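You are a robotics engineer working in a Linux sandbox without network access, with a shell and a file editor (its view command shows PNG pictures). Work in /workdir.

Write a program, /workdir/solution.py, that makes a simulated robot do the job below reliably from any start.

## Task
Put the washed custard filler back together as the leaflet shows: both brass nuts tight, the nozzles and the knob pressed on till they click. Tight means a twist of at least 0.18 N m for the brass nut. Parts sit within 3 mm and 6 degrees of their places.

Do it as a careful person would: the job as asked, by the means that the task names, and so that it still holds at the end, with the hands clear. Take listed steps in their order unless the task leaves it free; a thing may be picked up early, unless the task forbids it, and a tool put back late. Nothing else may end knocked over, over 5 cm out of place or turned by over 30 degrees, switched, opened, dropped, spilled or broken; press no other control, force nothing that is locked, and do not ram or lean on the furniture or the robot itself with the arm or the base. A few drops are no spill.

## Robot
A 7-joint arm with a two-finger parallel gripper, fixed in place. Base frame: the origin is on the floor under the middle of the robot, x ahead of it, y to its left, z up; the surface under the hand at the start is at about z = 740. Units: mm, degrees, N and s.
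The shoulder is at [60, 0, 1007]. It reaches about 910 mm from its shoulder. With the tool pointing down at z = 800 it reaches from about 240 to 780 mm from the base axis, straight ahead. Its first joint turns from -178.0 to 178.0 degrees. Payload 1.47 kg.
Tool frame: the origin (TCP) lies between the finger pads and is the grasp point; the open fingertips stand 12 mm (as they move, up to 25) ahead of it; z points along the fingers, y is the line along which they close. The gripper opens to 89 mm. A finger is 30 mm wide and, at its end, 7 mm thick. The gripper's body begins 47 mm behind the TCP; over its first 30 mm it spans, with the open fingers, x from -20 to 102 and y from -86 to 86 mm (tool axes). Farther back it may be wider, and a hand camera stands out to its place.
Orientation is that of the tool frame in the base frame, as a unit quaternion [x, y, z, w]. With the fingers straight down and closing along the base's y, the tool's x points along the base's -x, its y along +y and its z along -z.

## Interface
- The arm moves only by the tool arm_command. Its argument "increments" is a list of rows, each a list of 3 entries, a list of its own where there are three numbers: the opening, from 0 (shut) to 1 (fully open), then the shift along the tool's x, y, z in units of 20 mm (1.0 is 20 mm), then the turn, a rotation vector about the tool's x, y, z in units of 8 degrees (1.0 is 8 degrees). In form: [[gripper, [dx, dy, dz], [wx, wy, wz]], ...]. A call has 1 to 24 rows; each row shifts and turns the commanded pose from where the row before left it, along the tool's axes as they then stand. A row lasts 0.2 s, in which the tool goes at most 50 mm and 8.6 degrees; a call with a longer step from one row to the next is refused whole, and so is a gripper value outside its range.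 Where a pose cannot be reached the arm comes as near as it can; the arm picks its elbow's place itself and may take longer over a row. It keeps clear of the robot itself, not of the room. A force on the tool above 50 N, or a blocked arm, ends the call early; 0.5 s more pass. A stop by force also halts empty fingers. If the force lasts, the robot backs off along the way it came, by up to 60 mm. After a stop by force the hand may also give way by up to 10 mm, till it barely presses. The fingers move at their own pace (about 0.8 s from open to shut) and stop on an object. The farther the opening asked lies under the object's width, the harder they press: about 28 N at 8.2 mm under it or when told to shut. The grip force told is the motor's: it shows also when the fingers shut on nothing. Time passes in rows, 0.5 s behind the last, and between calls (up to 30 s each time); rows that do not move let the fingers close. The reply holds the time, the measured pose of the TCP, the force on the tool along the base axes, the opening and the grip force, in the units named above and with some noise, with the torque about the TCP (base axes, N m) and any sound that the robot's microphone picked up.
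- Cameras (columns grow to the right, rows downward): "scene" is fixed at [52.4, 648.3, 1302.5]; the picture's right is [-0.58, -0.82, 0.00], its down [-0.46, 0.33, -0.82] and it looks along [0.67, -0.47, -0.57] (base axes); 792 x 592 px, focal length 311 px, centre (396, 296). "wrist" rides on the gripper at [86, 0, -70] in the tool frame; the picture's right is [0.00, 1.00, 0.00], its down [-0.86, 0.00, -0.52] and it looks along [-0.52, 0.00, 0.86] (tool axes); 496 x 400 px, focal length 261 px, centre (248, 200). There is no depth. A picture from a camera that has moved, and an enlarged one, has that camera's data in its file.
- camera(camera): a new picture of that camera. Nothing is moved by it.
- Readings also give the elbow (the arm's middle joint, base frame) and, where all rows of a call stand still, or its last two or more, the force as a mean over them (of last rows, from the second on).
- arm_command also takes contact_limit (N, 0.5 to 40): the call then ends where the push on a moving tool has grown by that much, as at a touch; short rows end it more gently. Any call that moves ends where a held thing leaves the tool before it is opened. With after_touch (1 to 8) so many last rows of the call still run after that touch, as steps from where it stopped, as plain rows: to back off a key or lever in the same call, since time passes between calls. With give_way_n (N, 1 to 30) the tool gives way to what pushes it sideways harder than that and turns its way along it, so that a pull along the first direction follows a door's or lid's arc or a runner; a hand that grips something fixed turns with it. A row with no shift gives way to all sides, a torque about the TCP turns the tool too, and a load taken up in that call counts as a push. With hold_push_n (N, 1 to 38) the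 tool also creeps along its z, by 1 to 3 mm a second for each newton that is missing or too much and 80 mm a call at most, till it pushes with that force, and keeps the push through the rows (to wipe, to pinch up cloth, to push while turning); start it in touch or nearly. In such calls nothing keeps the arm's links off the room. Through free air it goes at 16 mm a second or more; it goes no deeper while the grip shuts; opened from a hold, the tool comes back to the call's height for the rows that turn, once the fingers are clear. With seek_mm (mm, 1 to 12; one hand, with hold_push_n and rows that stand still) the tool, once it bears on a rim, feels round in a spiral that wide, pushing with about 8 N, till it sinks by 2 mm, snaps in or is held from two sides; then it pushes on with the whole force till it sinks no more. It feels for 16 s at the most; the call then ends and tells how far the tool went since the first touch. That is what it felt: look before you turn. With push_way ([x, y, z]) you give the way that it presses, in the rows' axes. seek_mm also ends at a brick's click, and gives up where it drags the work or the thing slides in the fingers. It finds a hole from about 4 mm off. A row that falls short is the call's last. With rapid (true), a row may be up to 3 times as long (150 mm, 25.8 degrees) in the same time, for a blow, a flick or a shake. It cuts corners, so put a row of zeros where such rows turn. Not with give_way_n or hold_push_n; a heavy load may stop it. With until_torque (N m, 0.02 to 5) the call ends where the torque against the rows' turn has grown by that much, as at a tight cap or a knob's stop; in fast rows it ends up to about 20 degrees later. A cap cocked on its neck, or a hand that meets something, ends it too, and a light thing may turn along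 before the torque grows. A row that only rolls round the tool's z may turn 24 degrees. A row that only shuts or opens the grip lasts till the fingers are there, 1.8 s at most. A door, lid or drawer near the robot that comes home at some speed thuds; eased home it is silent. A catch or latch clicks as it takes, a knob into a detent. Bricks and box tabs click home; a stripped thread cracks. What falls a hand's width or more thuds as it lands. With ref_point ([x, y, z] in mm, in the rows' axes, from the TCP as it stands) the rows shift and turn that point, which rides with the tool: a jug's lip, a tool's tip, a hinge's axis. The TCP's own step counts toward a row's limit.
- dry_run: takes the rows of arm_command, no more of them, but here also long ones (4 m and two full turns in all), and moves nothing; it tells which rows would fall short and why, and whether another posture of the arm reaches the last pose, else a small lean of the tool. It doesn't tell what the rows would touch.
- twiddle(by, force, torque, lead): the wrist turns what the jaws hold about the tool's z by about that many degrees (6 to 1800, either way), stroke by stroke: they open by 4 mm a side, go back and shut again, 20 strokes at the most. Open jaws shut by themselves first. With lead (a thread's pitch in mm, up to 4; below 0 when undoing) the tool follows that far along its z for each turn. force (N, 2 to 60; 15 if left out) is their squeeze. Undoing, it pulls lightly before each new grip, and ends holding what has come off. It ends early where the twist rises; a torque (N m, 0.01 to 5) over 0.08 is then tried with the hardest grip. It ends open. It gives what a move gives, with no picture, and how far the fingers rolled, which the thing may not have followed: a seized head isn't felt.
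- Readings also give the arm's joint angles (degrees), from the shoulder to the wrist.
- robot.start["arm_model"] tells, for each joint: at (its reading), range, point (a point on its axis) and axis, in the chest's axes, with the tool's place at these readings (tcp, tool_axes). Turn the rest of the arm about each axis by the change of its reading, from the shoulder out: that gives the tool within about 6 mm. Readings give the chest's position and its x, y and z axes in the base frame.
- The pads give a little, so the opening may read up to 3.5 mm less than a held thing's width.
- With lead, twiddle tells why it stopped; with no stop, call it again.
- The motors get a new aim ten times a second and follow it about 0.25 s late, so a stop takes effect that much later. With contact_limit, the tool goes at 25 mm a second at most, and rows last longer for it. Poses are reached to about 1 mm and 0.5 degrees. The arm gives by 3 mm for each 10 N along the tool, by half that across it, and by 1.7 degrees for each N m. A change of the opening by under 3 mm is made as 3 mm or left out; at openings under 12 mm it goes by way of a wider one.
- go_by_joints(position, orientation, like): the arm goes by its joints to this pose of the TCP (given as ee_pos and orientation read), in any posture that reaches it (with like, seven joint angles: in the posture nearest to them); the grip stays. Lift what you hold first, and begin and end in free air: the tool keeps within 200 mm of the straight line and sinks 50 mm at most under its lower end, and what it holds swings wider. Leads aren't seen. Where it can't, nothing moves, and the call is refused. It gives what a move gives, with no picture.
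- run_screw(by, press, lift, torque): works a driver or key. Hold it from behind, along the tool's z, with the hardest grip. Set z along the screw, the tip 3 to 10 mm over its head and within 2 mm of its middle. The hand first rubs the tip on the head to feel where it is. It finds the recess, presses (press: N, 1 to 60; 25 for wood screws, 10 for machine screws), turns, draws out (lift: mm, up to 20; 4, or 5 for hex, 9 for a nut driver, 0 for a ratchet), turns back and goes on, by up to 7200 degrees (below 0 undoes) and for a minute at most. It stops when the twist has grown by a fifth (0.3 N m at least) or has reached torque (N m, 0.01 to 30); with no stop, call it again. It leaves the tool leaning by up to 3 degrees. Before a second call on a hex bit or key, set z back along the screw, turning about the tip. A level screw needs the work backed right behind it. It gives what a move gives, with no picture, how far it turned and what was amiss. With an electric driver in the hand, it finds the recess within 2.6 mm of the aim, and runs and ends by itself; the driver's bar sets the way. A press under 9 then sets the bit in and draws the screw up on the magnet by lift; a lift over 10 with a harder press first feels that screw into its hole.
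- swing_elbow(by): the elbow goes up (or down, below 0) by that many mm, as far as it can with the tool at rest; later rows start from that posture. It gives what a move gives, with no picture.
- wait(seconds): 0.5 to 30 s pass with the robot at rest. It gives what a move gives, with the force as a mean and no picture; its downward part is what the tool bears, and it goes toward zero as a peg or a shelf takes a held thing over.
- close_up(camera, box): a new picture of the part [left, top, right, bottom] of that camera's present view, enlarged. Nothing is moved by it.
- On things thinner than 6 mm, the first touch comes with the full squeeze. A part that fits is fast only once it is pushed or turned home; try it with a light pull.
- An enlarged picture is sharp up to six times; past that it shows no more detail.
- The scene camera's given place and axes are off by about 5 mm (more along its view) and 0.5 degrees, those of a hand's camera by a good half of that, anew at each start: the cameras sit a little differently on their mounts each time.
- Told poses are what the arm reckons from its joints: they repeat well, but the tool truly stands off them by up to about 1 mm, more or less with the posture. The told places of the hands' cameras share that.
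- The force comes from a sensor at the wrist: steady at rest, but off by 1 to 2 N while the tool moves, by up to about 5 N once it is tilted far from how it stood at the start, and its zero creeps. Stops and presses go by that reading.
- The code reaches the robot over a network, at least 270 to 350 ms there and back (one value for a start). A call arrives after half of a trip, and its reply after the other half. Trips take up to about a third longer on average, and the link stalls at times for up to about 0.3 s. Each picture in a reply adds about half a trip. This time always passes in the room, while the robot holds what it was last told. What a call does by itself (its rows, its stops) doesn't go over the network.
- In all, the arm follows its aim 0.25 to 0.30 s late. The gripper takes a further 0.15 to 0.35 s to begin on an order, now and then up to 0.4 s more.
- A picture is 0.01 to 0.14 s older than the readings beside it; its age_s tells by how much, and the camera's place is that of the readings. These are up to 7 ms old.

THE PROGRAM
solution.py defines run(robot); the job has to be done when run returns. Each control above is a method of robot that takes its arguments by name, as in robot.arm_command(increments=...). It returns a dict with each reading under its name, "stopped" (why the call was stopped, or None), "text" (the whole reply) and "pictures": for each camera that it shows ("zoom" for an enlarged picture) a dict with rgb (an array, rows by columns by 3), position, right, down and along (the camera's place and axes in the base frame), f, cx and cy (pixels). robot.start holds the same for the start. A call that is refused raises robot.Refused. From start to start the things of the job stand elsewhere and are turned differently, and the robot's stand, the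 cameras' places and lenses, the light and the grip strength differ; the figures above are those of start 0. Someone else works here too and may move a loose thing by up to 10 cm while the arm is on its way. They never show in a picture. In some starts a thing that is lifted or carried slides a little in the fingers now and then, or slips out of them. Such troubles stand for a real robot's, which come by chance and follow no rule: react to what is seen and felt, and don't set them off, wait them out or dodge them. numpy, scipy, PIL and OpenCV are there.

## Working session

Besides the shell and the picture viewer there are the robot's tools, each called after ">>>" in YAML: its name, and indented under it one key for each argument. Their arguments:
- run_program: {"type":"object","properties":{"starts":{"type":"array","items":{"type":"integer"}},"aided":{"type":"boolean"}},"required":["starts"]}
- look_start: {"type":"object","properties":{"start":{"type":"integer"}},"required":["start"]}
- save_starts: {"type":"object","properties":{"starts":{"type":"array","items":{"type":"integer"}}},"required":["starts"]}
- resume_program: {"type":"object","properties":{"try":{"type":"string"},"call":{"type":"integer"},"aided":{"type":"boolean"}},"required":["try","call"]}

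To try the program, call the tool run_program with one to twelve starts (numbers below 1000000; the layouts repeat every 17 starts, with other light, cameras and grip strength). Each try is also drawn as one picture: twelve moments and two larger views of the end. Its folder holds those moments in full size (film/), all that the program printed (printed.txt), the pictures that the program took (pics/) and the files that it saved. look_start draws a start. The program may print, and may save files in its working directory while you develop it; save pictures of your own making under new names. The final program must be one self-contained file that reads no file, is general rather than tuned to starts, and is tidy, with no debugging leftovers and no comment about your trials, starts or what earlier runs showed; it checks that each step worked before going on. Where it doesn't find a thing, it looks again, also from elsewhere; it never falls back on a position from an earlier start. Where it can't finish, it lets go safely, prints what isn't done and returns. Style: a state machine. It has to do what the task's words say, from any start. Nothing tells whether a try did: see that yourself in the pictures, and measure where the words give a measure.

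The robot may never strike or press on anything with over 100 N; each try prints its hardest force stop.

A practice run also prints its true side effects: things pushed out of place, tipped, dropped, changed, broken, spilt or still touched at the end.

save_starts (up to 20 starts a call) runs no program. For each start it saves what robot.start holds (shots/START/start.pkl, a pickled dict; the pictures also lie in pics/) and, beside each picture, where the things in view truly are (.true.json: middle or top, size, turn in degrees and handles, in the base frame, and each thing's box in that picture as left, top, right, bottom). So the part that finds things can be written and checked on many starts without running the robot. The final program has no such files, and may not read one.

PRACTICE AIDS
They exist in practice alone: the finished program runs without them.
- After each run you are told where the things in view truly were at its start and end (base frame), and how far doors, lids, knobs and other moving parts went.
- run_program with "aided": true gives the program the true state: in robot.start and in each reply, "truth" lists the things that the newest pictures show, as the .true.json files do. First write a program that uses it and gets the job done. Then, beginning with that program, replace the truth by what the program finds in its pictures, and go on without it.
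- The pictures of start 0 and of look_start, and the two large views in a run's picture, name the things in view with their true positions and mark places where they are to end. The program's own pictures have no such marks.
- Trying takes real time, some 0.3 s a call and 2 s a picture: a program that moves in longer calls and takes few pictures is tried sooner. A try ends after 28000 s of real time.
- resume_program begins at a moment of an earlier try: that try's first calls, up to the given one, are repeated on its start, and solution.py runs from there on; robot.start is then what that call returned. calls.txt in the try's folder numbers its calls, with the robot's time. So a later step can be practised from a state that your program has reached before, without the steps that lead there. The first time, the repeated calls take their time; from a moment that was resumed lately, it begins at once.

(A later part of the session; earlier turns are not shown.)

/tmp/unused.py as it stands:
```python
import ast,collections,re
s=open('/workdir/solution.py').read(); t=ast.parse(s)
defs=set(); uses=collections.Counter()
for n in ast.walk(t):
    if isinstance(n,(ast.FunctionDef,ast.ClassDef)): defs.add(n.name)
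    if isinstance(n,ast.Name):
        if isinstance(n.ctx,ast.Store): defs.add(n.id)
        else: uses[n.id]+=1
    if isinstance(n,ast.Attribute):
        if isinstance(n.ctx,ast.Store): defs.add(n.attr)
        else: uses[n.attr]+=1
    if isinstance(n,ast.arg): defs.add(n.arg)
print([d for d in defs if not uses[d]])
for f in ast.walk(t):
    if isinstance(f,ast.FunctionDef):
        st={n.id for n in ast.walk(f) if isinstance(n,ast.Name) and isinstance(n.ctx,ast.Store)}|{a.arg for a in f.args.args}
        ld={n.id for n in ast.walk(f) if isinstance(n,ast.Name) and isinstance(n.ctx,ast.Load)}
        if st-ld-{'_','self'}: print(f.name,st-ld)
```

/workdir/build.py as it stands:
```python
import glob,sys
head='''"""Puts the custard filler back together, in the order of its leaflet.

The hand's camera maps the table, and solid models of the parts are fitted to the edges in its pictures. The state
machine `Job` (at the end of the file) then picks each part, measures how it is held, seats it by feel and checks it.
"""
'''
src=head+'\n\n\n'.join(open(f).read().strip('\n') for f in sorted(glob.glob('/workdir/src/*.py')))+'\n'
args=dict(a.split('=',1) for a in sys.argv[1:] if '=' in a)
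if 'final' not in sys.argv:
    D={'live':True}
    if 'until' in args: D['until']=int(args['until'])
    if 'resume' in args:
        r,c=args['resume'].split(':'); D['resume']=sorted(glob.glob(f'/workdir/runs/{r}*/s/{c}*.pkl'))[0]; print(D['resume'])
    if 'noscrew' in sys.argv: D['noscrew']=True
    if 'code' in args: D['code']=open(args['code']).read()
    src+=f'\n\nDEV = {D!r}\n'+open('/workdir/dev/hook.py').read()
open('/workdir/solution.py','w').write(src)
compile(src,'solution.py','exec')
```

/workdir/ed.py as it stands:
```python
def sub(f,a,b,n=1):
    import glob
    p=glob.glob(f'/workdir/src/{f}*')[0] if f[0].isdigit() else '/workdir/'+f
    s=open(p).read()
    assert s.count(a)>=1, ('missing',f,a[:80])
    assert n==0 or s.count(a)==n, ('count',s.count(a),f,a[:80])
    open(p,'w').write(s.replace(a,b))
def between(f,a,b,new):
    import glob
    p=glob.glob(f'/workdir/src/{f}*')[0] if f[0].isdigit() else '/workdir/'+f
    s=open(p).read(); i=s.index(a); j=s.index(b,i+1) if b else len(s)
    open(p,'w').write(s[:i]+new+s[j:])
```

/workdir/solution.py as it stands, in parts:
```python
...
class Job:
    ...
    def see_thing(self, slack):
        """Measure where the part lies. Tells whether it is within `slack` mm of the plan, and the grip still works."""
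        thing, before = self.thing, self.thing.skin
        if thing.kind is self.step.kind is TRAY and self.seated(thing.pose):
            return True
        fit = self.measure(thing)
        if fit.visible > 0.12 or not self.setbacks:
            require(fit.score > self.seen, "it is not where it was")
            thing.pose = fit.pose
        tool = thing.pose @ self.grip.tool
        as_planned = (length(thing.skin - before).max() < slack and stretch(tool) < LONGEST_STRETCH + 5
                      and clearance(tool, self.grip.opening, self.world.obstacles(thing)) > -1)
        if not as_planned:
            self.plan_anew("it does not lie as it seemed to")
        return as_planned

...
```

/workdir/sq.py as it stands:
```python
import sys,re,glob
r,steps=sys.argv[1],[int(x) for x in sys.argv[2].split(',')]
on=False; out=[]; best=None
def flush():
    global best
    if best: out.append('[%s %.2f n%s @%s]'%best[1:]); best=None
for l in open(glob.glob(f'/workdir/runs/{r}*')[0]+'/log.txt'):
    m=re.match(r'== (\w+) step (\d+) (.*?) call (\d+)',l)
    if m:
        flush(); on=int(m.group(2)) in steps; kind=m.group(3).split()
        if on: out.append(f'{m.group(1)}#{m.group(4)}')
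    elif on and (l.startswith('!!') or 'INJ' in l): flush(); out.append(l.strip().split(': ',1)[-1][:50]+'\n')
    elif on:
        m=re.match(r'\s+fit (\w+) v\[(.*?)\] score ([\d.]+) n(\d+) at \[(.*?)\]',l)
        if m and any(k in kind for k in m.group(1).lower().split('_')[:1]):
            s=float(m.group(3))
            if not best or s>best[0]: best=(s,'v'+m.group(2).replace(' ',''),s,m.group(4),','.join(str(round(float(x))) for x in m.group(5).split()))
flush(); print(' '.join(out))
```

>>> resume_program:
  try: "033_start148"
  call: 95
  aided: true

```text
start 148: the program ran to its end; ended at 224 s after 18 calls; force stops 0; side effects: none; picture: runs/036_start148/film.png
truly, at the start (base frame, mm): custard filler base middle [354.0, 379.0, 809.0], turned -40.0 degrees; wear plate middle [-54.0, 555.0, 756.0], turned -50.0 degrees; pump gasket middle [15.0, 613.0, 755.0], turned -50.0 degrees; pump cover middle [27.0, 742.0, 760.0], turned -37.0 degrees; pump housing middle [234.0, 546.0, 752.0], turned -29.0 degrees; lobe rotor middle [78.0, 495.0, 751.0], turned -117.0 degrees; lobe rotor middle [177.0, 445.0, 751.0], turned 128.0 degrees; hopper middle [561.0, 307.0, 805.0], turned -41.0 degrees; follower plate middle [624.0, 114.0, 769.0], turned 12.0 degrees; hopper lid middle [503.0, -1.0, 757.0], turned 63.0 degrees; drip tray middle [467.0, 129.0, 750.0], turned 48.0 degrees; brass nut middle [210.0, 279.0, 747.0], turned -9.0 degrees; filling nozzle middle [341.0, 177.0, 747.0], turned -55.0 degrees; brass nut middle [130.0, 400.0, 747.0], turned 109.0 degrees; filling nozzle middle [372.0, 132.0, 747.0], turned -39.0 degrees; dose knob middle [456.0, 230.0, 749.0], turned 160.0 degrees
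truly, at the end (base frame, mm): custard filler base middle [354.0, 379.0, 809.0], turned -40.0 degrees; wear plate middle [-54.0, 555.0, 756.0], turned -50.0 degrees; pump gasket middle [15.0, 613.0, 755.0], turned -50.0 degrees; pump cover middle [27.0, 742.0, 760.0], turned -37.0 degrees; pump housing middle [234.0, 546.0, 752.0], turned -29.0 degrees; lobe rotor middle [78.0, 495.0, 751.0], turned -117.0 degrees; lobe rotor middle [177.0, 445.0, 751.0], turned 128.0 degrees; hopper middle [561.0, 307.0, 805.0], turned -41.0 degrees; follower plate middle [624.0, 114.0, 769.0], turned 12.0 degrees; hopper lid middle [503.0, -1.0, 757.0], turned 63.0 degrees; drip tray middle [312.0, 326.0, 761.0], turned 140.0 degrees; brass nut middle [210.0, 279.0, 747.0], turned -9.0 degrees; filling nozzle middle [341.0, 177.0, 747.0], turned -55.0 degrees; brass nut middle [130.0, 400.0, 747.0], turned 109.0 degrees; dose knob middle [443.0, 399.0, 830.0], turned -133.0 degrees; hopper stand middle [561.0, 307.0, 749.0], turned 139.0 degrees
Traceback (most recent call last):
  File "solution.py", line 2275, in run
    state = job.advance(state) if hasattr(job, 'advance') else state()
            ~~~~~~~~~~~^^^^^^^
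  File "solution.py", line 1661, in advance
    return state()
  File "solution.py", line 2025, in rub_in
    self.rubs += 1
    ^^^^^^^^^
AttributeError: 'Job' object has no attribute 'rubs'

left 14 t 223.9 real 62 cpu 11
```

```bash
cd /workdir && python3 sq.py 036_start148 1 | cut -c1-400; echo "job.rubs=0" > /tmp/c.py; python3 build.py until=2 resume=033_start150:141_rub_in code=/tmp/c.py
```

```text
search#95 [v98,101 0.80 n369 @310,327,757] choose#101 approach#101 pick#104 align#106 [v107 0.83 n110 @309,326,761] insert#109 rub_in#109 !! Traceback (most recent call last):
 !! left 14 t 223.9 real 62 cpu 11

/workdir/runs/033_start150/s/141_rub_in.pkl
```

>>> resume_program:
  try: "033_start150"
  call: 141
  aided: true

```text
start 150: the program ran to its end; ended at 369 s after 37 calls; force stops 0; side effects: none; picture: runs/037_start150/film.png
truly, at the start (base frame, mm): custard filler base middle [489.0, 54.0, 809.0], turned -93.0 degrees; wear plate middle [401.0, 455.0, 756.0], turned -85.0 degrees; pump gasket middle [491.0, 462.0, 755.0], turned -85.0 degrees; pump cover middle [560.0, 541.0, 761.0], turned 124.0 degrees; pump housing middle [534.0, 262.0, 752.0], turned -90.0 degrees; lobe rotor middle [425.0, 324.0, 751.0], turned -163.0 degrees; lobe rotor middle [435.0, 244.0, 751.0], turned 132.0 degrees; hopper middle [670.0, 7.0, 805.0], turned -94.0 degrees; follower plate middle [606.0, -203.0, 769.0], turned -64.0 degrees; hopper lid middle [422.0, -320.0, 757.0], turned 48.0 degrees; drip tray middle [375.0, -188.0, 750.0], turned -5.0 degrees; brass nut middle [343.0, 319.0, 747.0], turned 88.0 degrees; filling nozzle middle [381.0, -65.0, 747.0], turned -90.0 degrees; brass nut middle [606.0, 230.0, 747.0], turned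 -83.0 degrees; filling nozzle middle [485.0, -208.0, 747.0], turned -90.0 degrees; dose knob middle [346.0, 76.0, 749.0], turned -64.0 degrees
truly, at the end (base frame, mm): custard filler base middle [489.0, 54.0, 809.0], turned -93.0 degrees; wear plate middle [401.0, 455.0, 756.0], turned -85.0 degrees; pump gasket middle [491.0, 462.0, 755.0], turned -85.0 degrees; pump cover middle [560.0, 541.0, 761.0], turned 124.0 degrees; pump housing middle [534.0, 262.0, 752.0], turned -90.0 degrees; lobe rotor middle [425.0, 324.0, 751.0], turned -163.0 degrees; lobe rotor middle [435.0, 244.0, 751.0], turned 132.0 degrees; hopper middle [670.0, 7.0, 805.0], turned -94.0 degrees; follower plate middle [606.0, -203.0, 769.0], turned -64.0 degrees; hopper lid middle [422.0, -320.0, 757.0], turned 48.0 degrees; drip tray middle [421.0, 56.0, 761.0], turned 87.0 degrees; brass nut middle [343.0, 319.0, 747.0], turned 88.0 degrees; filling nozzle middle [381.0, -65.0, 747.0], turned -90.0 degrees; brass nut middle [606.0, 230.0, 747.0], turned -83.0 degrees; filling nozzle middle [485.0, -208.0, 747.0], turned -90.0 degrees; dose knob middle [558.0, -5.0, 830.0], turned -118.0 degrees
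drip tray, rub_in: it does not lie flat
left 13 t 368.0 real 108 cpu 11
```

```bash
cd /workdir && export OMP_NUM_THREADS=1; cat > /tmp/e.py <<'EOF'
from ed import *
sub('90','''of the plan, and the grip still works."""
''','''of the plan, and the grip still works.

        The tray shows badly in its shelf; there its seat is the better guide."""
''')
EOF
PYTHONPATH=. python3 /tmp/e.py; python3 build.py final; diff dev/solution_031.py solution.py; awk 'length>120' solution.py | wc -l; python3 /tmp/unused.py | head; cp solution.py dev/solution_038.py; cp -r src dev/src_038
```

```text
484c484,486
<              grips(14, 32, 8, (45, 135, 225, 315), LEANS[:5]), end_grips(22), count=2, two_sided=True)
---
>              grips(14, 32, 8, FLATS[1::2], LEANS[:5]),
>              end_grips(22) + grips(19, 32, 3, FLATS[1::2], LEANS, cost=7, gape=10, carries=False),
>              count=2, two_sided=True)
1219a1222,1223
>         if kind is TRAY:
>             return Thing(kind, seat) if Fit(views, kind.shape, seat, LEANING, 5, self.bodies()).score > 0.68 else None
1652c1656
<         self.setbacks = self.new_plans = self.arm.clicks = 0
---
>         self.setbacks = self.new_plans = self.rubs = self.arm.clicks = 0
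1789c1793,1795
<         """Measure where the part lies. Tells whether it is within `slack` mm of the plan, and the grip still works."""
---
>         """Measure where the part lies. Tells whether it is within `slack` mm of the plan, and the grip still works.
> 
>         The tray shows badly in its shelf; there its seat is the better guide."""
1790a1797,1798
>         if thing.kind is self.step.kind is TRAY and self.seated(thing.pose):
>             return True
2019c2027,2028
<         require(height < 7.5 + self.setbacks, "it does not lie flat")
---
>         self.rubs += 1
>         require(height < 7 + 0.5 * self.rubs, "it does not lie flat")
2118c2127
<         doubtful = lost.kind is FOLLOWER if found else not self.felt_home and len(self.visited) < 3
---
>         doubtful = lost.kind in (TRAY, FOLLOWER) if found else not self.felt_home and len(self.visited) < 3
0
['__init__', 'run', '_']
```

>>> run_program:
  starts: [216,217,218,219,220,221]

```text
start 216: the program ran to its end; ended at 1105 s after 396 calls; force stops 0; side effects: none; picture: runs/038_start216/film.png
truly, at the start (base frame, mm): custard filler base middle [354.0, 379.0, 809.0], turned -40.0 degrees; wear plate middle [-54.0, 555.0, 756.0], turned -50.0 degrees; pump gasket middle [15.0, 613.0, 755.0], turned -50.0 degrees; pump cover middle [27.0, 742.0, 760.0], turned -37.0 degrees; pump housing middle [234.0, 546.0, 752.0], turned -29.0 degrees; lobe rotor middle [78.0, 495.0, 751.0], turned -117.0 degrees; lobe rotor middle [177.0, 445.0, 751.0], turned 128.0 degrees; hopper middle [561.0, 307.0, 805.0], turned -41.0 degrees; follower plate middle [624.0, 114.0, 769.0], turned 12.0 degrees; hopper lid middle [503.0, -1.0, 757.0], turned 63.0 degrees; drip tray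 middle [467.0, 129.0, 750.0], turned 48.0 degrees; brass nut middle [210.0, 279.0, 747.0], turned -9.0 degrees; filling nozzle middle [341.0, 177.0, 747.0], turned -55.0 degrees; brass nut middle [130.0, 400.0, 747.0], turned 109.0 degrees; filling nozzle middle [372.0, 132.0, 747.0], turned -39.0 degrees; dose knob middle [456.0, 230.0, 749.0], turned 160.0 degrees
truly, at the end (base frame, mm): custard filler base middle [354.0, 379.0, 809.0], turned -40.0 degrees; wear plate middle [357.0, 382.0, 823.0], turned -40.0 degrees; pump gasket middle [358.0, 382.0, 852.0], turned -40.0 degrees; pump cover middle [357.0, 382.0, 866.0], turned -40.0 degrees; pump housing middle [353.0, 376.0, 838.0], turned -40.0 degrees; hopper middle [357.0, 381.0, 922.0], turned -21.0 degrees; hopper lid middle [357.0, 381.0, 992.0], turned 113.0 degrees; drip tray middle [312.0, 326.0, 761.0], turned 140.0 degrees; brass nut middle [402.0, 344.0, 869.0], turned -59.0 degrees; brass nut middle [312.0, 419.0, 869.0], turned 62.0 degrees; filling nozzle middle [293.0, 350.0, 838.0], turned -40.0 degrees; dose knob middle [443.0, 399.0, 830.0], turned -132.0 degrees; hopper stand middle [560.0, 307.0, 750.0], turned 139.0 degrees
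wear plate, carry: stopped in row 6: the held thing left the tool; the commanded pose is now the measured one
The custard filler is assembled.

start 217: the program ran to its end; ended at 987 s after 391 calls; force stops 0; side effects: none; picture: runs/038_start217/film.png
truly, at the start (base frame, mm): custard filler base middle [371.0, 415.0, 809.0], turned -42.0 degrees; wear plate middle [34.0, 592.0, 756.0], turned -37.0 degrees; pump gasket middle [89.0, 664.0, 755.0], turned -37.0 degrees; pump cover middle [106.0, 733.0, 765.0], turned -37.0 degrees; pump housing middle [236.0, 563.0, 752.0], turned -38.0 degrees; lobe rotor middle [213.0, 347.0, 751.0], turned -88.0 degrees; lobe rotor middle [201.0, 440.0, 751.0], turned -52.0 degrees; hopper middle [622.0, 408.0, 800.0], turned 174.0 degrees; follower plate middle [682.0, 216.0, 769.0], turned -68.0 degrees; hopper lid middle [599.0, 25.0, 757.0], turned -144.0 degrees; drip tray middle [533.0, 158.0, 750.0], turned 10.0 degrees; brass nut middle [306.0, 259.0, 747.0], turned -160.0 degrees; filling nozzle middle [377.0, 193.0, 747.0], turned -57.0 degrees; brass nut middle [35.0, 461.0, 747.0], turned -169.0 degrees; filling nozzle middle [470.0, 244.0, 747.0], turned -45.0 degrees; dose knob middle [445.0, 296.0, 749.0], turned 29.0 degrees
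truly, at the end (base frame, mm): custard filler base middle [371.0, 415.0, 809.0], turned -42.0 degrees; wear plate middle [375.0, 418.0, 823.0], turned -42.0 degrees; pump gasket middle [375.0, 419.0, 852.0], turned -42.0 degrees; pump cover middle [374.0, 418.0, 866.0], turned -42.0 degrees; pump housing middle [370.0, 414.0, 838.0], turned -42.0 degrees; hopper middle [374.0, 418.0, 922.0], turned -142.0 degrees; hopper lid middle [373.0, 418.0, 992.0], turned -94.0 degrees; drip tray middle [327.0, 365.0, 761.0], turned 138.0 degrees; brass nut middle [417.0, 379.0, 869.0], turned 176.0 degrees; filling nozzle middle [309.0, 390.0, 838.0], turned -42.0 degrees; brass nut middle [331.0, 457.0, 869.0], turned 148.0 degrees; dose knob middle [461.0, 432.0, 830.0], turned 108.0 degrees; hopper stand middle [549.0, 315.0, 749.0], turned 135.0 degrees; leaflet middle [382.0, 734.0, 873.0], turned -45.0 degrees
follower plate, pick: it is not where it was
The custard filler is assembled.

start 218: the program ran to its end; ended at 932 s after 359 calls; force stops 0; side effects: none; picture: runs/038_start218/film.png
truly, at the start (base frame, mm): custard filler base middle [489.0, 54.0, 809.0], turned -93.0 degrees; wear plate middle [401.0, 455.0, 756.0], turned -85.0 degrees; pump gasket middle [491.0, 462.0, 755.0], turned -85.0 degrees; pump cover middle [560.0, 541.0, 761.0], turned 124.0 degrees; pump housing middle [534.0, 262.0, 752.0], turned -90.0 degrees; lobe rotor middle [425.0, 324.0, 751.0], turned -163.0 degrees; lobe rotor middle [435.0, 244.0, 751.0], turned 132.0 degrees; hopper middle [670.0, 7.0, 805.0], turned -94.0 degrees; follower plate middle [606.0, -203.0, 769.0], turned -64.0 degrees; hopper lid middle [422.0, -320.0, 757.0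], turned 48.0 degrees; drip tray middle [375.0, -188.0, 750.0], turned -5.0 degrees; brass nut middle [343.0, 319.0, 747.0], turned 88.0 degrees; filling nozzle middle [381.0, -65.0, 747.0], turned -90.0 degrees; brass nut middle [606.0, 230.0, 747.0], turned -83.0 degrees; filling nozzle middle [485.0, -208.0, 747.0], turned -90.0 degrees; dose knob middle [346.0, 76.0, 749.0], turned -64.0 degrees
truly, at the end (base frame, mm): custard filler base middle [489.0, 54.0, 809.0], turned -93.0 degrees; wear plate middle [493.0, 54.0, 823.0], turned -93.0 degrees; pump gasket middle [493.0, 54.0, 852.0], turned -93.0 degrees; pump cover middle [493.0, 54.0, 866.0], turned 87.0 degrees; pump housing middle [486.0, 54.0, 838.0], turned -93.0 degrees; hopper middle [493.0, 54.0, 922.0], turned -95.0 degrees; hopper lid middle [492.0, 54.0, 992.0], turned 105.0 degrees; drip tray middle [422.0, 56.0, 761.0], turned 87.0 degrees; brass nut middle [496.0, 112.0, 869.0], turned 39.0 degrees; filling nozzle middle [429.0, 87.0, 838.0], turned -93.0 degrees; filling nozzle middle [426.0, 27.0, 838.0], turned -93.0 degrees; dose knob middle [558.0, -5.0, 830.0], turned -108.0 degrees; hopper stand middle [669.0, 7.0, 749.0], turned 86.0 degrees
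The custard filler is assembled.

start 219: the program ran to its end; ended at 1082 s after 396 calls; force stops 0; side effects: none; picture: runs/038_start219/film.png
truly, at the start (base frame, mm): custard filler base middle [403.0, 303.0, 809.0], turned -43.0 degrees; wear plate middle [65.0, 490.0, 756.0], turned -46.0 degrees; pump gasket middle [130.0, 552.0, 755.0], turned -46.0 degrees; pump cover middle [195.0, 614.0, 765.0], turned -46.0 degrees; pump housing middle [296.0, 465.0, 752.0], turned -47.0 degrees; lobe rotor middle [260.0, 207.0, 751.0], turned -151.0 degrees; lobe rotor middle [213.0, 279.0, 751.0], turned 174.0 degrees; hopper middle [685.0, 310.0, 800.0], turned 133.0 degrees; follower plate middle [780.0, 90.0, 769.0], turned 108.0 degrees; hopper lid middle [616.0, -66.0, 757.0], turned -8.0 degrees; drip tray middle [528.0, 65.0, 750.0], turned 50.0 degrees; brass nut middle [157.0, 317.0, 747.0], turned 73.0 degrees; filling nozzle middle [450.0, 146.0, 747.0], turned -49.0 degrees; brass nut middle [193.0, 389.0, 747.0], turned 149.0 degrees; filling nozzle middle [446.0, 67.0, 747.0], turned -45.0 degrees; dose knob middle [254.0, 342.0, 749.0], turned -110.0 degrees
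truly, at the end (base frame, mm): custard filler base middle [403.0, 303.0, 809.0], turned -43.0 degrees; wear plate middle [406.0, 306.0, 823.0], turned 137.0 degrees; pump gasket middle [405.0, 306.0, 852.0], turned 137.0 degrees; pump cover middle [405.0, 306.0, 866.0], turned -43.0 degrees; pump housing middle [402.0, 301.0, 838.0], turned -43.0 degrees; hopper middle [405.0, 307.0, 922.0], turned 119.0 degrees; hopper lid middle [405.0, 307.0, 992.0], turned 39.0 degrees; drip tray middle [357.0, 253.0, 761.0], turned -43.0 degrees; brass nut middle [448.0, 266.0, 869.0], turned -3.0 degrees; filling nozzle middle [340.0, 279.0, 838.0], turned -43.0 degrees; brass nut middle [363.0, 346.0, 869.0], turned 119.0 degrees; filling nozzle middle [384.0, 238.0, 839.0], turned -43.0 degrees; dose knob middle [492.0, 318.0, 830.0], turned -134.0 degrees; leaflet middle [485.0, 577.0, 873.0], turned -45.0 degrees; hopper stand middle [584.0, 209.0, 749.0], turned 135.0 degrees
wear plate, carry: stopped in row 10: the held thing left the tool; the commanded pose is now the measured one
The custard filler is assembled.

start 220: the program ran to its end; ended at 1129 s after 425 calls; force stops 0; side effects: none; picture: runs/038_start220/film.png
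truly, at the start (base frame, mm): custard filler base middle [337.0, 387.0, 809.0], turned -43.0 degrees; wear plate middle [-30.0, 547.0, 756.0], turned -44.0 degrees; pump gasket middle [33.0, 612.0, 755.0], turned -44.0 degrees; pump cover middle [95.0, 676.0, 765.0], turned -44.0 degrees; pump housing middle [229.0, 555.0, 752.0], turned -33.0 degrees; lobe rotor middle [184.0, 426.0, 751.0], turned 157.0 degrees; lobe rotor middle [106.0, 455.0, 751.0], turned 54.0 degrees; hopper middle [556.0, 411.0, 791.0], turned -22.0 degrees; follower plate middle [569.0, 177.0, 769.0], turned -132.0 degrees; hopper lid middle [536.0, 15.0, 757.0], turned 135.0 degrees; drip tray middle [437.0, 83.0, 750.0], turned 46.0 degrees; brass nut middle [164.0, 349.0, 747.0], turned 35.0 degrees; filling nozzle middle [333.0, 195.0, 747.0], turned -65.0 degrees; brass nut middle [423.0, 229.0, 747.0], turned -29.0 degrees; filling nozzle middle [393.0, 134.0, 747.0], turned -64.0 degrees; dose knob middle [655.0, 270.0, 749.0], turned -82.0 degrees
truly, at the end (base frame, mm): custard filler base middle [337.0, 387.0, 809.0], turned -43.0 degrees; wear plate middle [341.0, 389.0, 823.0], turned -43.0 degrees; pump gasket middle [340.0, 389.0, 852.0], turned -43.0 degrees; pump cover middle [340.0, 390.0, 866.0], turned -43.0 degrees; pump housing middle [336.0, 385.0, 838.0], turned -43.0 degrees; hopper middle [341.0, 391.0, 922.0], turned -127.0 degrees; hopper lid middle [341.0, 390.0, 992.0], turned -167.0 degrees; brass nut middle [298.0, 430.0, 869.0], turned -29.0 degrees; dose knob middle [427.0, 402.0, 830.0], turned -69.0 degrees; hopper stand middle [497.0, 271.0, 749.0], turned 142.0 degrees; leaflet middle [328.0, 711.0, 873.0], turned -44.0 degrees
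hopper, carry: stopped in row 12: the held thing left the tool; the commanded pose is now the measured one
hopper lid, approach: it is not where it was
The custard filler is assembled.

start 221: the program ran to its end; ended at 953 s after 358 calls; force stops 0; side effects: none; picture: runs/038_start221/film.png
truly, at the start (base frame, mm): custard filler base middle [501.0, 19.0, 809.0], turned -92.0 degrees; wear plate middle [388.0, 401.0, 756.0], turned -93.0 degrees; pump gasket middle [478.0, 396.0, 755.0], turned -93.0 degrees; pump cover middle [568.0, 391.0, 765.0], turned -93.0 degrees; pump housing middle [559.0, 224.0, 752.0], turned -85.0 degrees; lobe rotor middle [361.0, 251.0, 751.0], turned 105.0 degrees; lobe rotor middle [473.0, 197.0, 751.0], turned 168.0 degrees; hopper middle [712.0, -157.0, 800.0], turned 28.0 degrees; follower plate middle [598.0, -330.0, 769.0], turned -77.0 degrees; hopper lid middle [388.0, -374.0, 757.0], turned -37.0 degrees; drip tray middle [428.0, -233.0, 750.0], turned -3.0 degrees; brass nut middle [348.0, 184.0, 747.0], turned 75.0 degrees; filling nozzle middle [356.0, -109.0, 747.0], turned -83.0 degrees; brass nut middle [352.0, 40.0, 747.0], turned 51.0 degrees; filling nozzle middle [363.0, -152.0, 747.0], turned -94.0 degrees; dose knob middle [478.0, -109.0, 749.0], turned 13.0 degrees
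truly, at the end (base frame, mm): custard filler base middle [501.0, 19.0, 809.0], turned -92.0 degrees; wear plate middle [505.0, 19.0, 823.0], turned -92.0 degrees; pump gasket middle [505.0, 18.0, 852.0], turned -92.0 degrees; pump cover middle [505.0, 19.0, 866.0], turned -91.0 degrees; pump housing middle [499.0, 19.0, 838.0], turned -92.0 degrees; hopper middle [505.0, 19.0, 922.0], turned 43.0 degrees; hopper lid middle [506.0, 19.0, 992.0], turned 7.0 degrees; drip tray middle [434.0, 20.0, 761.0], turned 88.0 degrees; brass nut middle [507.0, 77.0, 869.0], turned 40.0 degrees; filling nozzle middle [441.0, 51.0, 838.0], turned -92.0 degrees; brass nut middle [503.0, -39.0, 869.0], turned -54.0 degrees; filling nozzle middle [440.0, -9.0, 838.0], turned -92.0 degrees; dose knob middle [571.0, -38.0, 830.0], turned 82.0 degrees; hopper stand middle [561.0, -165.0, 749.0], turned 90.0 degrees
The custard filler is assembled.
```

```bash
cd /workdir; cat dev/sheet.py; cat dev/sheet2.py
```

```text
"""sheet.py RUN start:x,y ...  -> the program's own check pictures of rotors, nuts, follower"""
import sys,json,glob,numpy as np
from PIL import Image,ImageDraw
sys.path.insert(0,'/workdir'); from tile import tile
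ims=[]
for a in sys.argv[2:]:
    s,xy=a.split(':'); xy=np.array(eval(xy),float); d=f'/workdir/runs/{sys.argv[1]}_start{s}'
    C={int(l.split()[0]):l.split()[3] for l in open(d+'/calls.txt') if l[0].isdigit()}
    V=[]; P=dict(zip([n for n,c in C.items() if c in('close_up','camera')],sorted(glob.glob(d+'/pics/*.json'))[2:]))
    for n,c in C.items():
        if c in('close_up','camera') and C.get(n-1)=='arm_command' and C.get(n-2)=='arm_command' and C.get(n+1) not in('close_up','camera'):
            f=[P[n]]
            if not f: continue
            j=json.load(open(f[0])); im=Image.open(f[0][:-4]+'png'); w,h=im.size
            r=np.array(j['along'])+np.array(j['right'])*(w/2-j['cx'])/j['f']+np.array(j['down'])*(h/2-j['cy'])/j['f']; p=np.array(j['position'])
            off=lambda z:np.linalg.norm((p+r*(z-p[2])/r[2])[:2]-xy)
            V.append((n,im,off(837),off(869),off(940)))
    tw=[n for n,c in C.items() if c=='twiddle']
    ends=[n for n in tw if n+1 not in tw]
    pick=[v for v in V if v[0]<tw[0] and v[2]<30][-2:-1]+[next(v for v in V if v[0]>e) for e in ends[-2:]]+[v for v in V[:-1] if v[0]>tw[-1] and v[4]<25][-1:]
    for v in (pick+pick)[:4]:
        im=v[1].convert('RGB').resize((186,150)); im=im.point(lambda x:255*(x/255)**0.75); ImageDraw.Draw(im).text((3,2),f'{s} #{v[0]}',fill=(0,255,0)); ims.append(im)
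tile(ims,'/tmp/a.png',8)
import sys,json,glob,numpy as np
from PIL import Image,ImageDraw
sys.path.insert(0,'/workdir'); from tile import tile
ims=[]
for s,targets in eval(sys.argv[2]).items():
    d=f'/workdir/runs/{sys.argv[1]}_start{s}'
    C={int(l.split()[0]):l.split()[3] for l in open(d+'/calls.txt') if l[0].isdigit()}
    P=dict(zip([n for n,c in C.items() if c in('close_up','camera')],sorted(glob.glob(d+'/pics/*.json'))[2:]))
    for t in targets:
        V=[]
        for n,f in P.items():
            if C.get(n+1)!='dry_run': continue
            j=json.load(open(f)); im=Image.open(f[:-4]+'png'); w,h=im.size
            r=np.array(j['along'])+np.array(j['right'])*(w/2-j['cx'])/j['f']+np.array(j['down'])*(h/2-j['cy'])/j['f']; p=np.array(j['position'])
            if np.linalg.norm((p+r*(t[2]-p[2])/r[2])[:2]-t[:2])<t[3] and (n>min(k for k in C if C[k]=='twiddle'))==(t[2]>830): V.append((n,im))
        n,im=V[0]; im=im.convert('RGB').resize((310,250)).point(lambda x:255*(x/255)**0.75); ImageDraw.Draw(im).text((3,2),f'{s} #{n}',fill=(0,255,0)); ims.append(im)
tile(ims,'/tmp/a.png',5)
```

View /workdir/runs/038_start220/film.png

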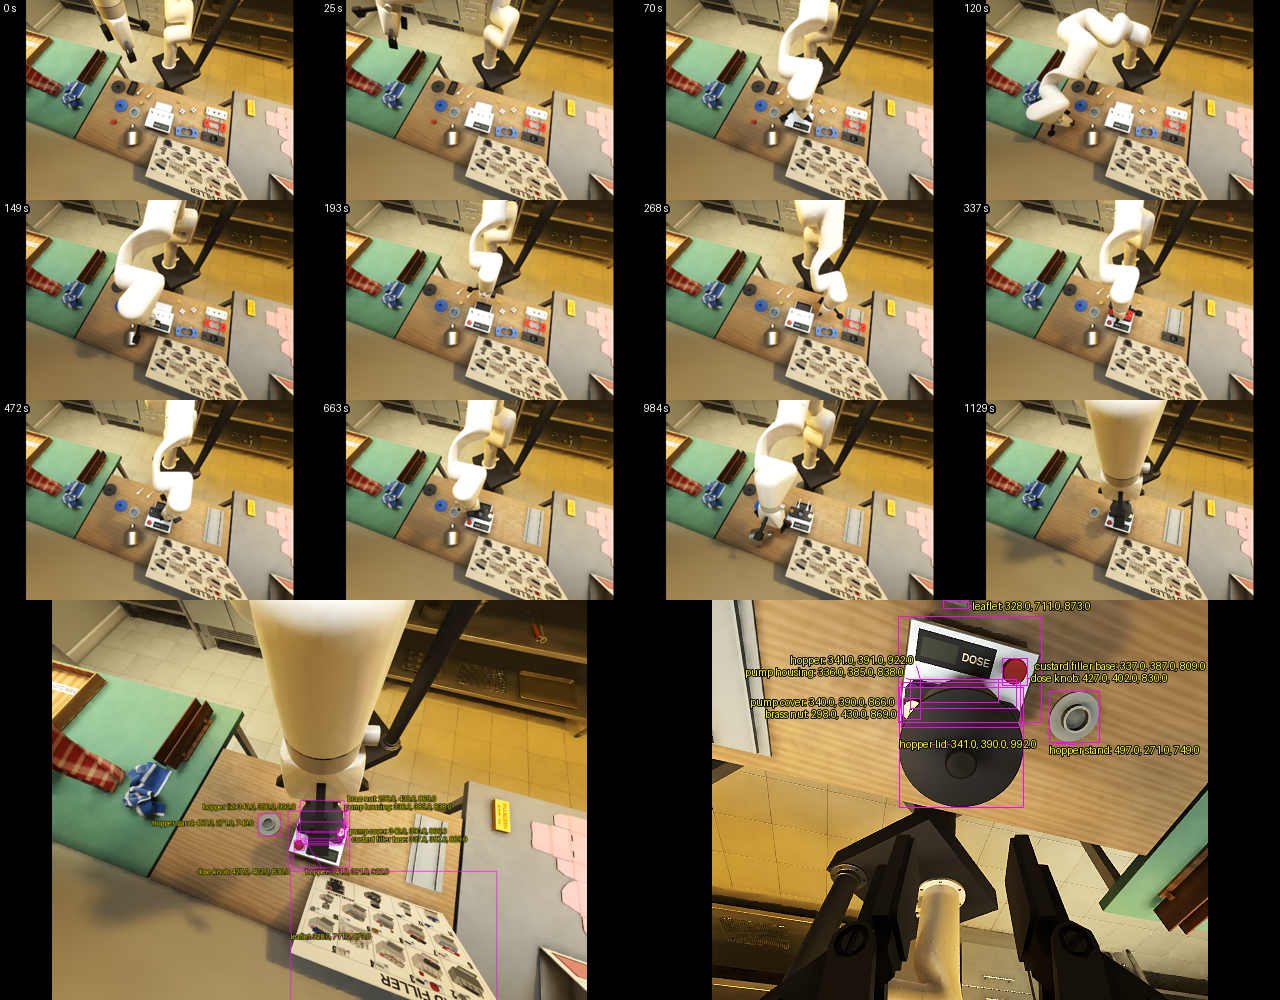

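```bash
cd /workdir && python3 dev/sheet.py 038 216:357,382 217:375,418 218:493,54 219:406,306 220:341,389 221:505,19 && cp /tmp/a.png /tmp/a1.png; python3 dev/sheet2.py 038 "{216:[(339,311,838,15)],217:[(354,350,838,15)],220:[(275,362,838,15),(319,321,838,15),(291,337,761,25)]}" && cp /tmp/a.png /tmp/a2.png; cmp solution.py dev/solution_038.py && echo same
```

```text
same
```

View /tmp/a1.png

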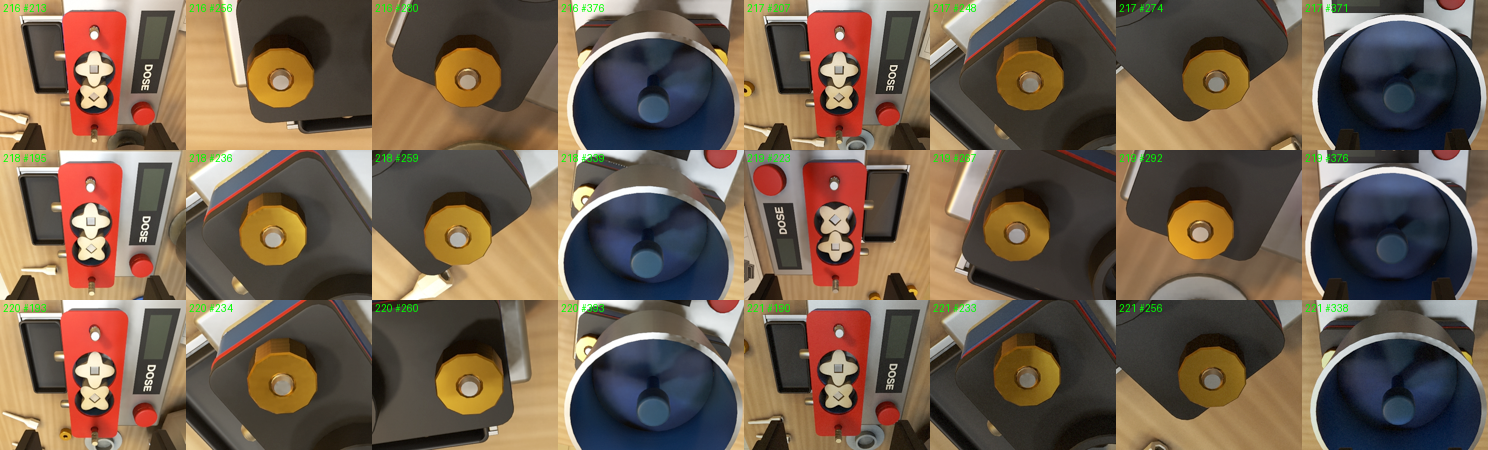

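View /tmp/a2.png

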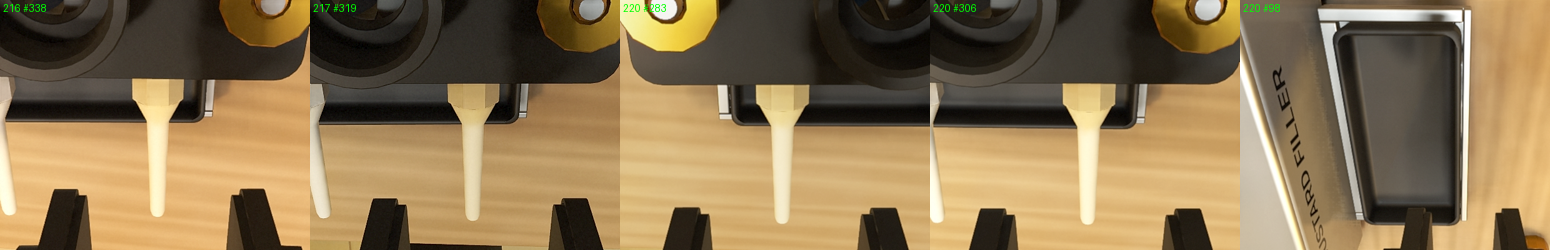

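>>> run_program:
  starts: [222,223,224,225,226,227]

```text
start 222: the program ran to its end; ended at 1129 s after 395 calls; force stops 0; side effects: none; picture: runs/039_start222/film.png
truly, at the start (base frame, mm): custard filler base middle [448.0, 10.0, 809.0], turned -90.0 degrees; wear plate middle [316.0, 381.0, 756.0], turned -88.0 degrees; pump gasket middle [406.0, 383.0, 755.0], turned -88.0 degrees; pump cover middle [515.0, 435.0, 764.0], turned -71.0 degrees; pump housing middle [537.0, 187.0, 752.0], turned -89.0 degrees; lobe rotor middle [302.0, -35.0, 751.0], turned 75.0 degrees; lobe rotor middle [435.0, 205.0, 751.0], turned 151.0 degrees; hopper middle [594.0, -178.0, 800.0], turned -4.0 degrees; follower plate middle [600.0, -337.0, 769.0], turned 21.0 degrees; hopper lid middle [362.0, -346.0, 757.0], turned -88.0 degrees; drip tray middle [353.0, -241.0, 750.0], turned 3.0 degrees; brass nut middle [298.0, 145.0, 747.0], turned -165.0 degrees; filling nozzle middle [375.0, -117.0, 747.0], turned -107.0 degrees; brass nut middle [312.0, 199.0, 747.0], turned -53.0 degrees; filling nozzle middle [468.0, -240.0, 747.0], turned -81.0 degrees; dose knob middle [617.0, -57.0, 749.0], turned 6.0 degrees
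truly, at the end (base frame, mm): custard filler base middle [448.0, 10.0, 809.0], turned -90.0 degrees; wear plate middle [452.0, 9.0, 823.0], turned -90.0 degrees; pump gasket middle [452.0, 10.0, 852.0], turned -90.0 degrees; pump cover middle [452.0, 9.0, 866.0], turned 90.0 degrees; pump housing middle [446.0, 9.0, 838.0], turned -90.0 degrees; hopper middle [452.0, 9.0, 922.0], turned 25.0 degrees; hopper lid middle [452.0, 9.0, 992.0], turned -42.0 degrees; drip tray middle [380.0, 8.0, 761.0], turned 90.0 degrees; brass nut middle [452.0, -48.0, 869.0], turned 130.0 degrees; filling nozzle middle [387.0, 39.0, 838.0], turned -90.0 degrees; brass nut middle [452.0, 68.0, 869.0], turned -111.0 degrees; filling nozzle middle [387.0, -21.0, 838.0], turned -90.0 degrees; dose knob middle [520.0, -45.0, 830.0], turned -24.0 degrees; hopper stand middle [511.0, -165.0, 749.0], turned 90.0 degrees
pump cover, carry: stopped in row 6: the held thing left the tool; the commanded pose is now the measured one
hopper, insert: it does not go onto its seat
The custard filler is assembled.

start 223: the program ran to its end; ended at 951 s after 366 calls; force stops 0; side effects: none; picture: runs/039_start223/film.png
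truly, at the start (base frame, mm): custard filler base middle [546.0, -30.0, 809.0], turned -90.0 degrees; wear plate middle [405.0, 330.0, 756.0], turned -94.0 degrees; pump gasket middle [495.0, 323.0, 755.0], turned -94.0 degrees; pump cover middle [594.0, 356.0, 765.0], turned -77.0 degrees; pump housing middle [607.0, 150.0, 752.0], turned -79.0 degrees; lobe rotor middle [426.0, 105.0, 751.0], turned 170.0 degrees; lobe rotor middle [407.0, 165.0, 751.0], turned -92.0 degrees; hopper middle [775.0, -198.0, 800.0], turned -77.0 degrees; follower plate middle [654.0, -391.0, 769.0], turned 58.0 degrees; hopper lid middle [462.0, -424.0, 757.0], turned 92.0 degrees; drip tray middle [469.0, -311.0, 750.0], turned 8.0 degrees; brass nut middle [409.0, -1.0, 747.0], turned -67.0 degrees; filling nozzle middle [444.0, -154.0, 747.0], turned -86.0 degrees; brass nut middle [488.0, 194.0, 747.0], turned -22.0 degrees; filling nozzle middle [463.0, -223.0, 747.0], turned -73.0 degrees; dose knob middle [396.0, -53.0, 749.0], turned 83.0 degrees
truly, at the end (base frame, mm): custard filler base middle [546.0, -30.0, 809.0], turned -90.0 degrees; wear plate middle [551.0, -30.0, 823.0], turned 90.0 degrees; pump gasket middle [550.0, -30.0, 852.0], turned 90.0 degrees; pump cover middle [551.0, -30.0, 866.0], turned -90.0 degrees; pump housing middle [544.0, -30.0, 838.0], turned -90.0 degrees; hopper middle [551.0, -30.0, 922.0], turned -36.0 degrees; hopper lid middle [551.0, -30.0, 992.0], turned 136.0 degrees; drip tray middle [479.0, -31.0, 761.0], turned -90.0 degrees; brass nut middle [550.0, -88.0, 869.0], turned -141.0 degrees; filling nozzle middle [485.0, 0.0, 838.0], turned -90.0 degrees; brass nut middle [550.0, 28.0, 869.0], turned -51.0 degrees; filling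 nozzle middle [486.0, -60.0, 838.0], turned -90.0 degrees; dose knob middle [618.0, -85.0, 830.0], turned 19.0 degrees; hopper stand middle [611.0, -215.0, 749.0], turned 90.0 degrees; leaflet middle [770.0, 190.0, 873.0], turned -90.0 degrees
The custard filler is assembled.

start 224: the program ran to its end; ended at 954 s after 368 calls; force stops 0; side effects: none; picture: runs/039_start224/film.png
truly, at the start (base frame, mm): custard filler base middle [497.0, 303.0, 809.0], turned -44.0 degrees; wear plate middle [117.0, 464.0, 756.0], turned -43.0 degrees; pump gasket middle [179.0, 529.0, 755.0], turned -43.0 degrees; pump cover middle [181.0, 646.0, 761.0], turned 174.0 degrees; pump housing middle [398.0, 479.0, 752.0], turned -53.0 degrees; lobe rotor middle [216.0, 363.0, 751.0], turned -1.0 degrees; lobe rotor middle [333.0, 419.0, 751.0], turned -165.0 degrees; hopper middle [803.0, 267.0, 800.0], turned 164.0 degrees; follower plate middle [844.0, 71.0, 769.0], turned -163.0 degrees; hopper lid middle [682.0, -19.0, 757.0], turned 134.0 degrees; drip tray middle [582.0, 26.0, 750.0], turned 48.0 degrees; brass nut middle [252.0, 296.0, 747.0], turned -19.0 degrees; filling nozzle middle [490.0, 91.0, 747.0], turned -42.0 degrees; brass nut middle [576.0, 176.0, 747.0], turned 158.0 degrees; filling nozzle middle [554.0, 82.0, 747.0], turned -51.0 degrees; dose knob middle [333.0, 219.0, 749.0], turned -14.0 degrees
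truly, at the end (base frame, mm): custard filler base middle [497.0, 303.0, 809.0], turned -44.0 degrees; wear plate middle [500.0, 307.0, 823.0], turned 136.0 degrees; pump gasket middle [500.0, 306.0, 852.0], turned 136.0 degrees; pump cover middle [500.0, 306.0, 866.0], turned 136.0 degrees; pump housing middle [496.0, 301.0, 838.0], turned -44.0 degrees; hopper middle [501.0, 306.0, 922.0], turned -173.0 degrees; hopper lid middle [501.0, 307.0, 992.0], turned 168.0 degrees; drip tray middle [451.0, 254.0, 761.0], turned -44.0 degrees; brass nut middle [458.0, 347.0, 869.0], turned -65.0 degrees; filling nozzle middle [477.0, 238.0, 838.0], turned -44.0 degrees; brass nut middle [541.0, 266.0, 869.0], turned 176.0 degrees; filling nozzle middle [433.0, 280.0, 838.0], turned -44.0 degrees; dose knob middle [586.0, 317.0, 830.0], turned -25.0 degrees; hopper stand middle [655.0, 209.0, 749.0], turned 135.0 degrees
The custard filler is assembled.

start 225: the program ran to its end; ended at 988 s after 370 calls; force stops 0; side effects: none; picture: runs/039_start225/film.png
truly, at the start (base frame, mm): custard filler base middle [465.0, 337.0, 809.0], turned -45.0 degrees; wear plate middle [67.0, 517.0, 756.0], turned -49.0 degrees; pump gasket middle [135.0, 576.0, 755.0], turned -49.0 degrees; pump cover middle [230.0, 660.0, 763.0], turned -52.0 degrees; pump housing middle [363.0, 511.0, 752.0], turned -49.0 degrees; lobe rotor middle [304.0, 393.0, 751.0], turned -81.0 degrees; lobe rotor middle [322.0, 261.0, 751.0], turned -131.0 degrees; hopper middle [610.0, 231.0, 805.0], turned -41.0 degrees; follower plate middle [705.0, 42.0, 769.0], turned -128.0 degrees; hopper lid middle [648.0, -106.0, 757.0], turned 17.0 degrees; drip tray middle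 [552.0, 68.0, 750.0], turned 37.0 degrees; brass nut middle [160.0, 436.0, 747.0], turned -118.0 degrees; filling nozzle middle [461.0, 139.0, 747.0], turned -35.0 degrees; brass nut middle [213.0, 384.0, 747.0], turned 4.0 degrees; filling nozzle middle [488.0, 90.0, 747.0], turned -49.0 degrees; dose knob middle [404.0, 179.0, 749.0], turned 83.0 degrees
truly, at the end (base frame, mm): custard filler base middle [465.0, 337.0, 809.0], turned -45.0 degrees; wear plate middle [467.0, 340.0, 823.0], turned 135.0 degrees; pump gasket middle [468.0, 339.0, 852.0], turned 135.0 degrees; pump cover middle [468.0, 340.0, 866.0], turned -45.0 degrees; pump housing middle [463.0, 335.0, 838.0], turned -45.0 degrees; hopper middle [468.0, 340.0, 922.0], turned -38.0 degrees; hopper lid middle [469.0, 340.0, 992.0], turned 79.0 degrees; drip tray middle [417.0, 288.0, 761.0], turned -45.0 degrees; brass nut middle [426.0, 381.0, 869.0], turned -156.0 degrees; filling nozzle middle [443.0, 272.0, 838.0], turned -45.0 degrees; brass nut middle [508.0, 298.0, 869.0], turned -68.0 degrees; filling nozzle middle [400.0, 314.0, 839.0], turned -45.0 degrees; dose knob middle [554.0, 349.0, 830.0], turned 95.0 degrees; hopper stand middle [610.0, 231.0, 749.0], turned 139.0 degrees; leaflet middle [450.0, 669.0, 873.0], turned -46.0 degrees
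The custard filler is assembled.

start 226: the program ran to its end; ended at 1066 s after 376 calls; force stops 0; side effects: none; picture: runs/039_start226/film.png
truly, at the start (base frame, mm): custard filler base middle [405.0, 365.0, 809.0], turned -53.0 degrees; wear plate middle [80.0, 565.0, 756.0], turned -37.0 degrees; pump gasket middle [134.0, 637.0, 755.0], turned -37.0 degrees; pump cover middle [152.0, 727.0, 765.0], turned 136.0 degrees; pump housing middle [302.0, 568.0, 752.0], turned -42.0 degrees; lobe rotor middle [183.0, 492.0, 751.0], turned 151.0 degrees; lobe rotor middle [241.0, 422.0, 751.0], turned -175.0 degrees; hopper middle [611.0, 336.0, 805.0], turned -45.0 degrees; follower plate middle [791.0, 206.0, 769.0], turned 39.0 degrees; hopper lid middle [593.0, -22.0, 757.0], turned 10.0 degrees; drip tray middle [615.0, 174.0, 750.0], turned 25.0 degrees; brass nut middle [192.0, 366.0, 747.0], turned -110.0 degrees; filling nozzle middle [453.0, 213.0, 747.0], turned -44.0 degrees; brass nut middle [57.0, 479.0, 747.0], turned -78.0 degrees; filling nozzle middle [484.0, 135.0, 747.0], turned -60.0 degrees; dose knob middle [520.0, 466.0, 749.0], turned -123.0 degrees
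truly, at the end (base frame, mm): custard filler base middle [405.0, 365.0, 809.0], turned -53.0 degrees; wear plate middle [409.0, 368.0, 823.0], turned -53.0 degrees; pump gasket middle [409.0, 367.0, 852.0], turned -53.0 degrees; pump cover middle [408.0, 368.0, 866.0], turned 126.0 degrees; pump housing middle [403.0, 364.0, 838.0], turned -53.0 degrees; hopper middle [407.0, 367.0, 922.0], turned -36.0 degrees; hopper lid middle [408.0, 368.0, 992.0], turned 64.0 degrees; drip tray middle [351.0, 324.0, 761.0], turned 127.0 degrees; filling nozzle middle [374.0, 305.0, 838.0], turned -53.0 degrees; brass nut middle [373.0, 414.0, 869.0], turned -131.0 degrees; filling nozzle middle [338.0, 353.0, 838.0], turned -53.0 degrees; dose knob middle [495.0, 364.0, 830.0], turned -135.0 degrees; hopper stand middle [611.0, 335.0, 749.0], turned 135.0 degrees
drip tray, pick: it is not where it was
The custard filler is assembled.

start 227: the program ran to its end; ended at 1107 s after 369 calls; force stops 0; side effects: none; picture: runs/039_start227/film.png
truly, at the start (base frame, mm): custard filler base middle [473.0, 276.0, 809.0], turned 134.0 degrees; wear plate middle [138.0, 484.0, 756.0], turned -46.0 degrees; pump gasket middle [203.0, 546.0, 755.0], turned -46.0 degrees; pump cover middle [197.0, 678.0, 759.0], turned -48.0 degrees; pump housing middle [362.0, 458.0, 752.0], turned -65.0 degrees; lobe rotor middle [246.0, 372.0, 751.0], turned 70.0 degrees; lobe rotor middle [309.0, 326.0, 751.0], turned 76.0 degrees; hopper middle [777.0, 307.0, 800.0], turned 52.0 degrees; follower plate middle [650.0, 395.0, 769.0], turned -135.0 degrees; hopper lid middle [703.0, -60.0, 757.0], turned 120.0 degrees; drip tray middle [582.0, 21.0, 750.0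], turned 31.0 degrees; brass nut middle [320.0, 225.0, 747.0], turned 11.0 degrees; filling nozzle middle [502.0, 132.0, 747.0], turned -26.0 degrees; brass nut middle [187.0, 348.0, 747.0], turned -141.0 degrees; filling nozzle middle [576.0, 112.0, 747.0], turned -49.0 degrees; dose knob middle [362.0, 164.0, 749.0], turned -138.0 degrees
truly, at the end (base frame, mm): custard filler base middle [473.0, 276.0, 809.0], turned 134.0 degrees; wear plate middle [469.0, 273.0, 823.0], turned 134.0 degrees; pump gasket middle [470.0, 272.0, 852.0], turned 134.0 degrees; pump cover middle [470.0, 272.0, 866.0], turned -46.0 degrees; pump housing middle [474.0, 277.0, 838.0], turned 134.0 degrees; hopper middle [470.0, 272.0, 922.0], turned 88.0 degrees; hopper lid middle [470.0, 272.0, 992.0], turned 150.0 degrees; drip tray middle [520.0, 322.0, 761.0], turned -46.0 degrees; brass nut middle [430.0, 314.0, 869.0], turned -37.0 degrees; filling nozzle middle [495.0, 340.0, 838.0], turned 135.0 degrees; brass nut middle [510.0, 231.0, 869.0], turned 147.0 degrees; filling nozzle middle [537.0, 297.0, 837.0], turned 135.0 degrees; dose knob middle [383.0, 265.0, 830.0], turned -125.0 degrees; hopper stand middle [655.0, 209.0, 749.0], turned 135.0 degrees
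The custard filler is assembled.
```

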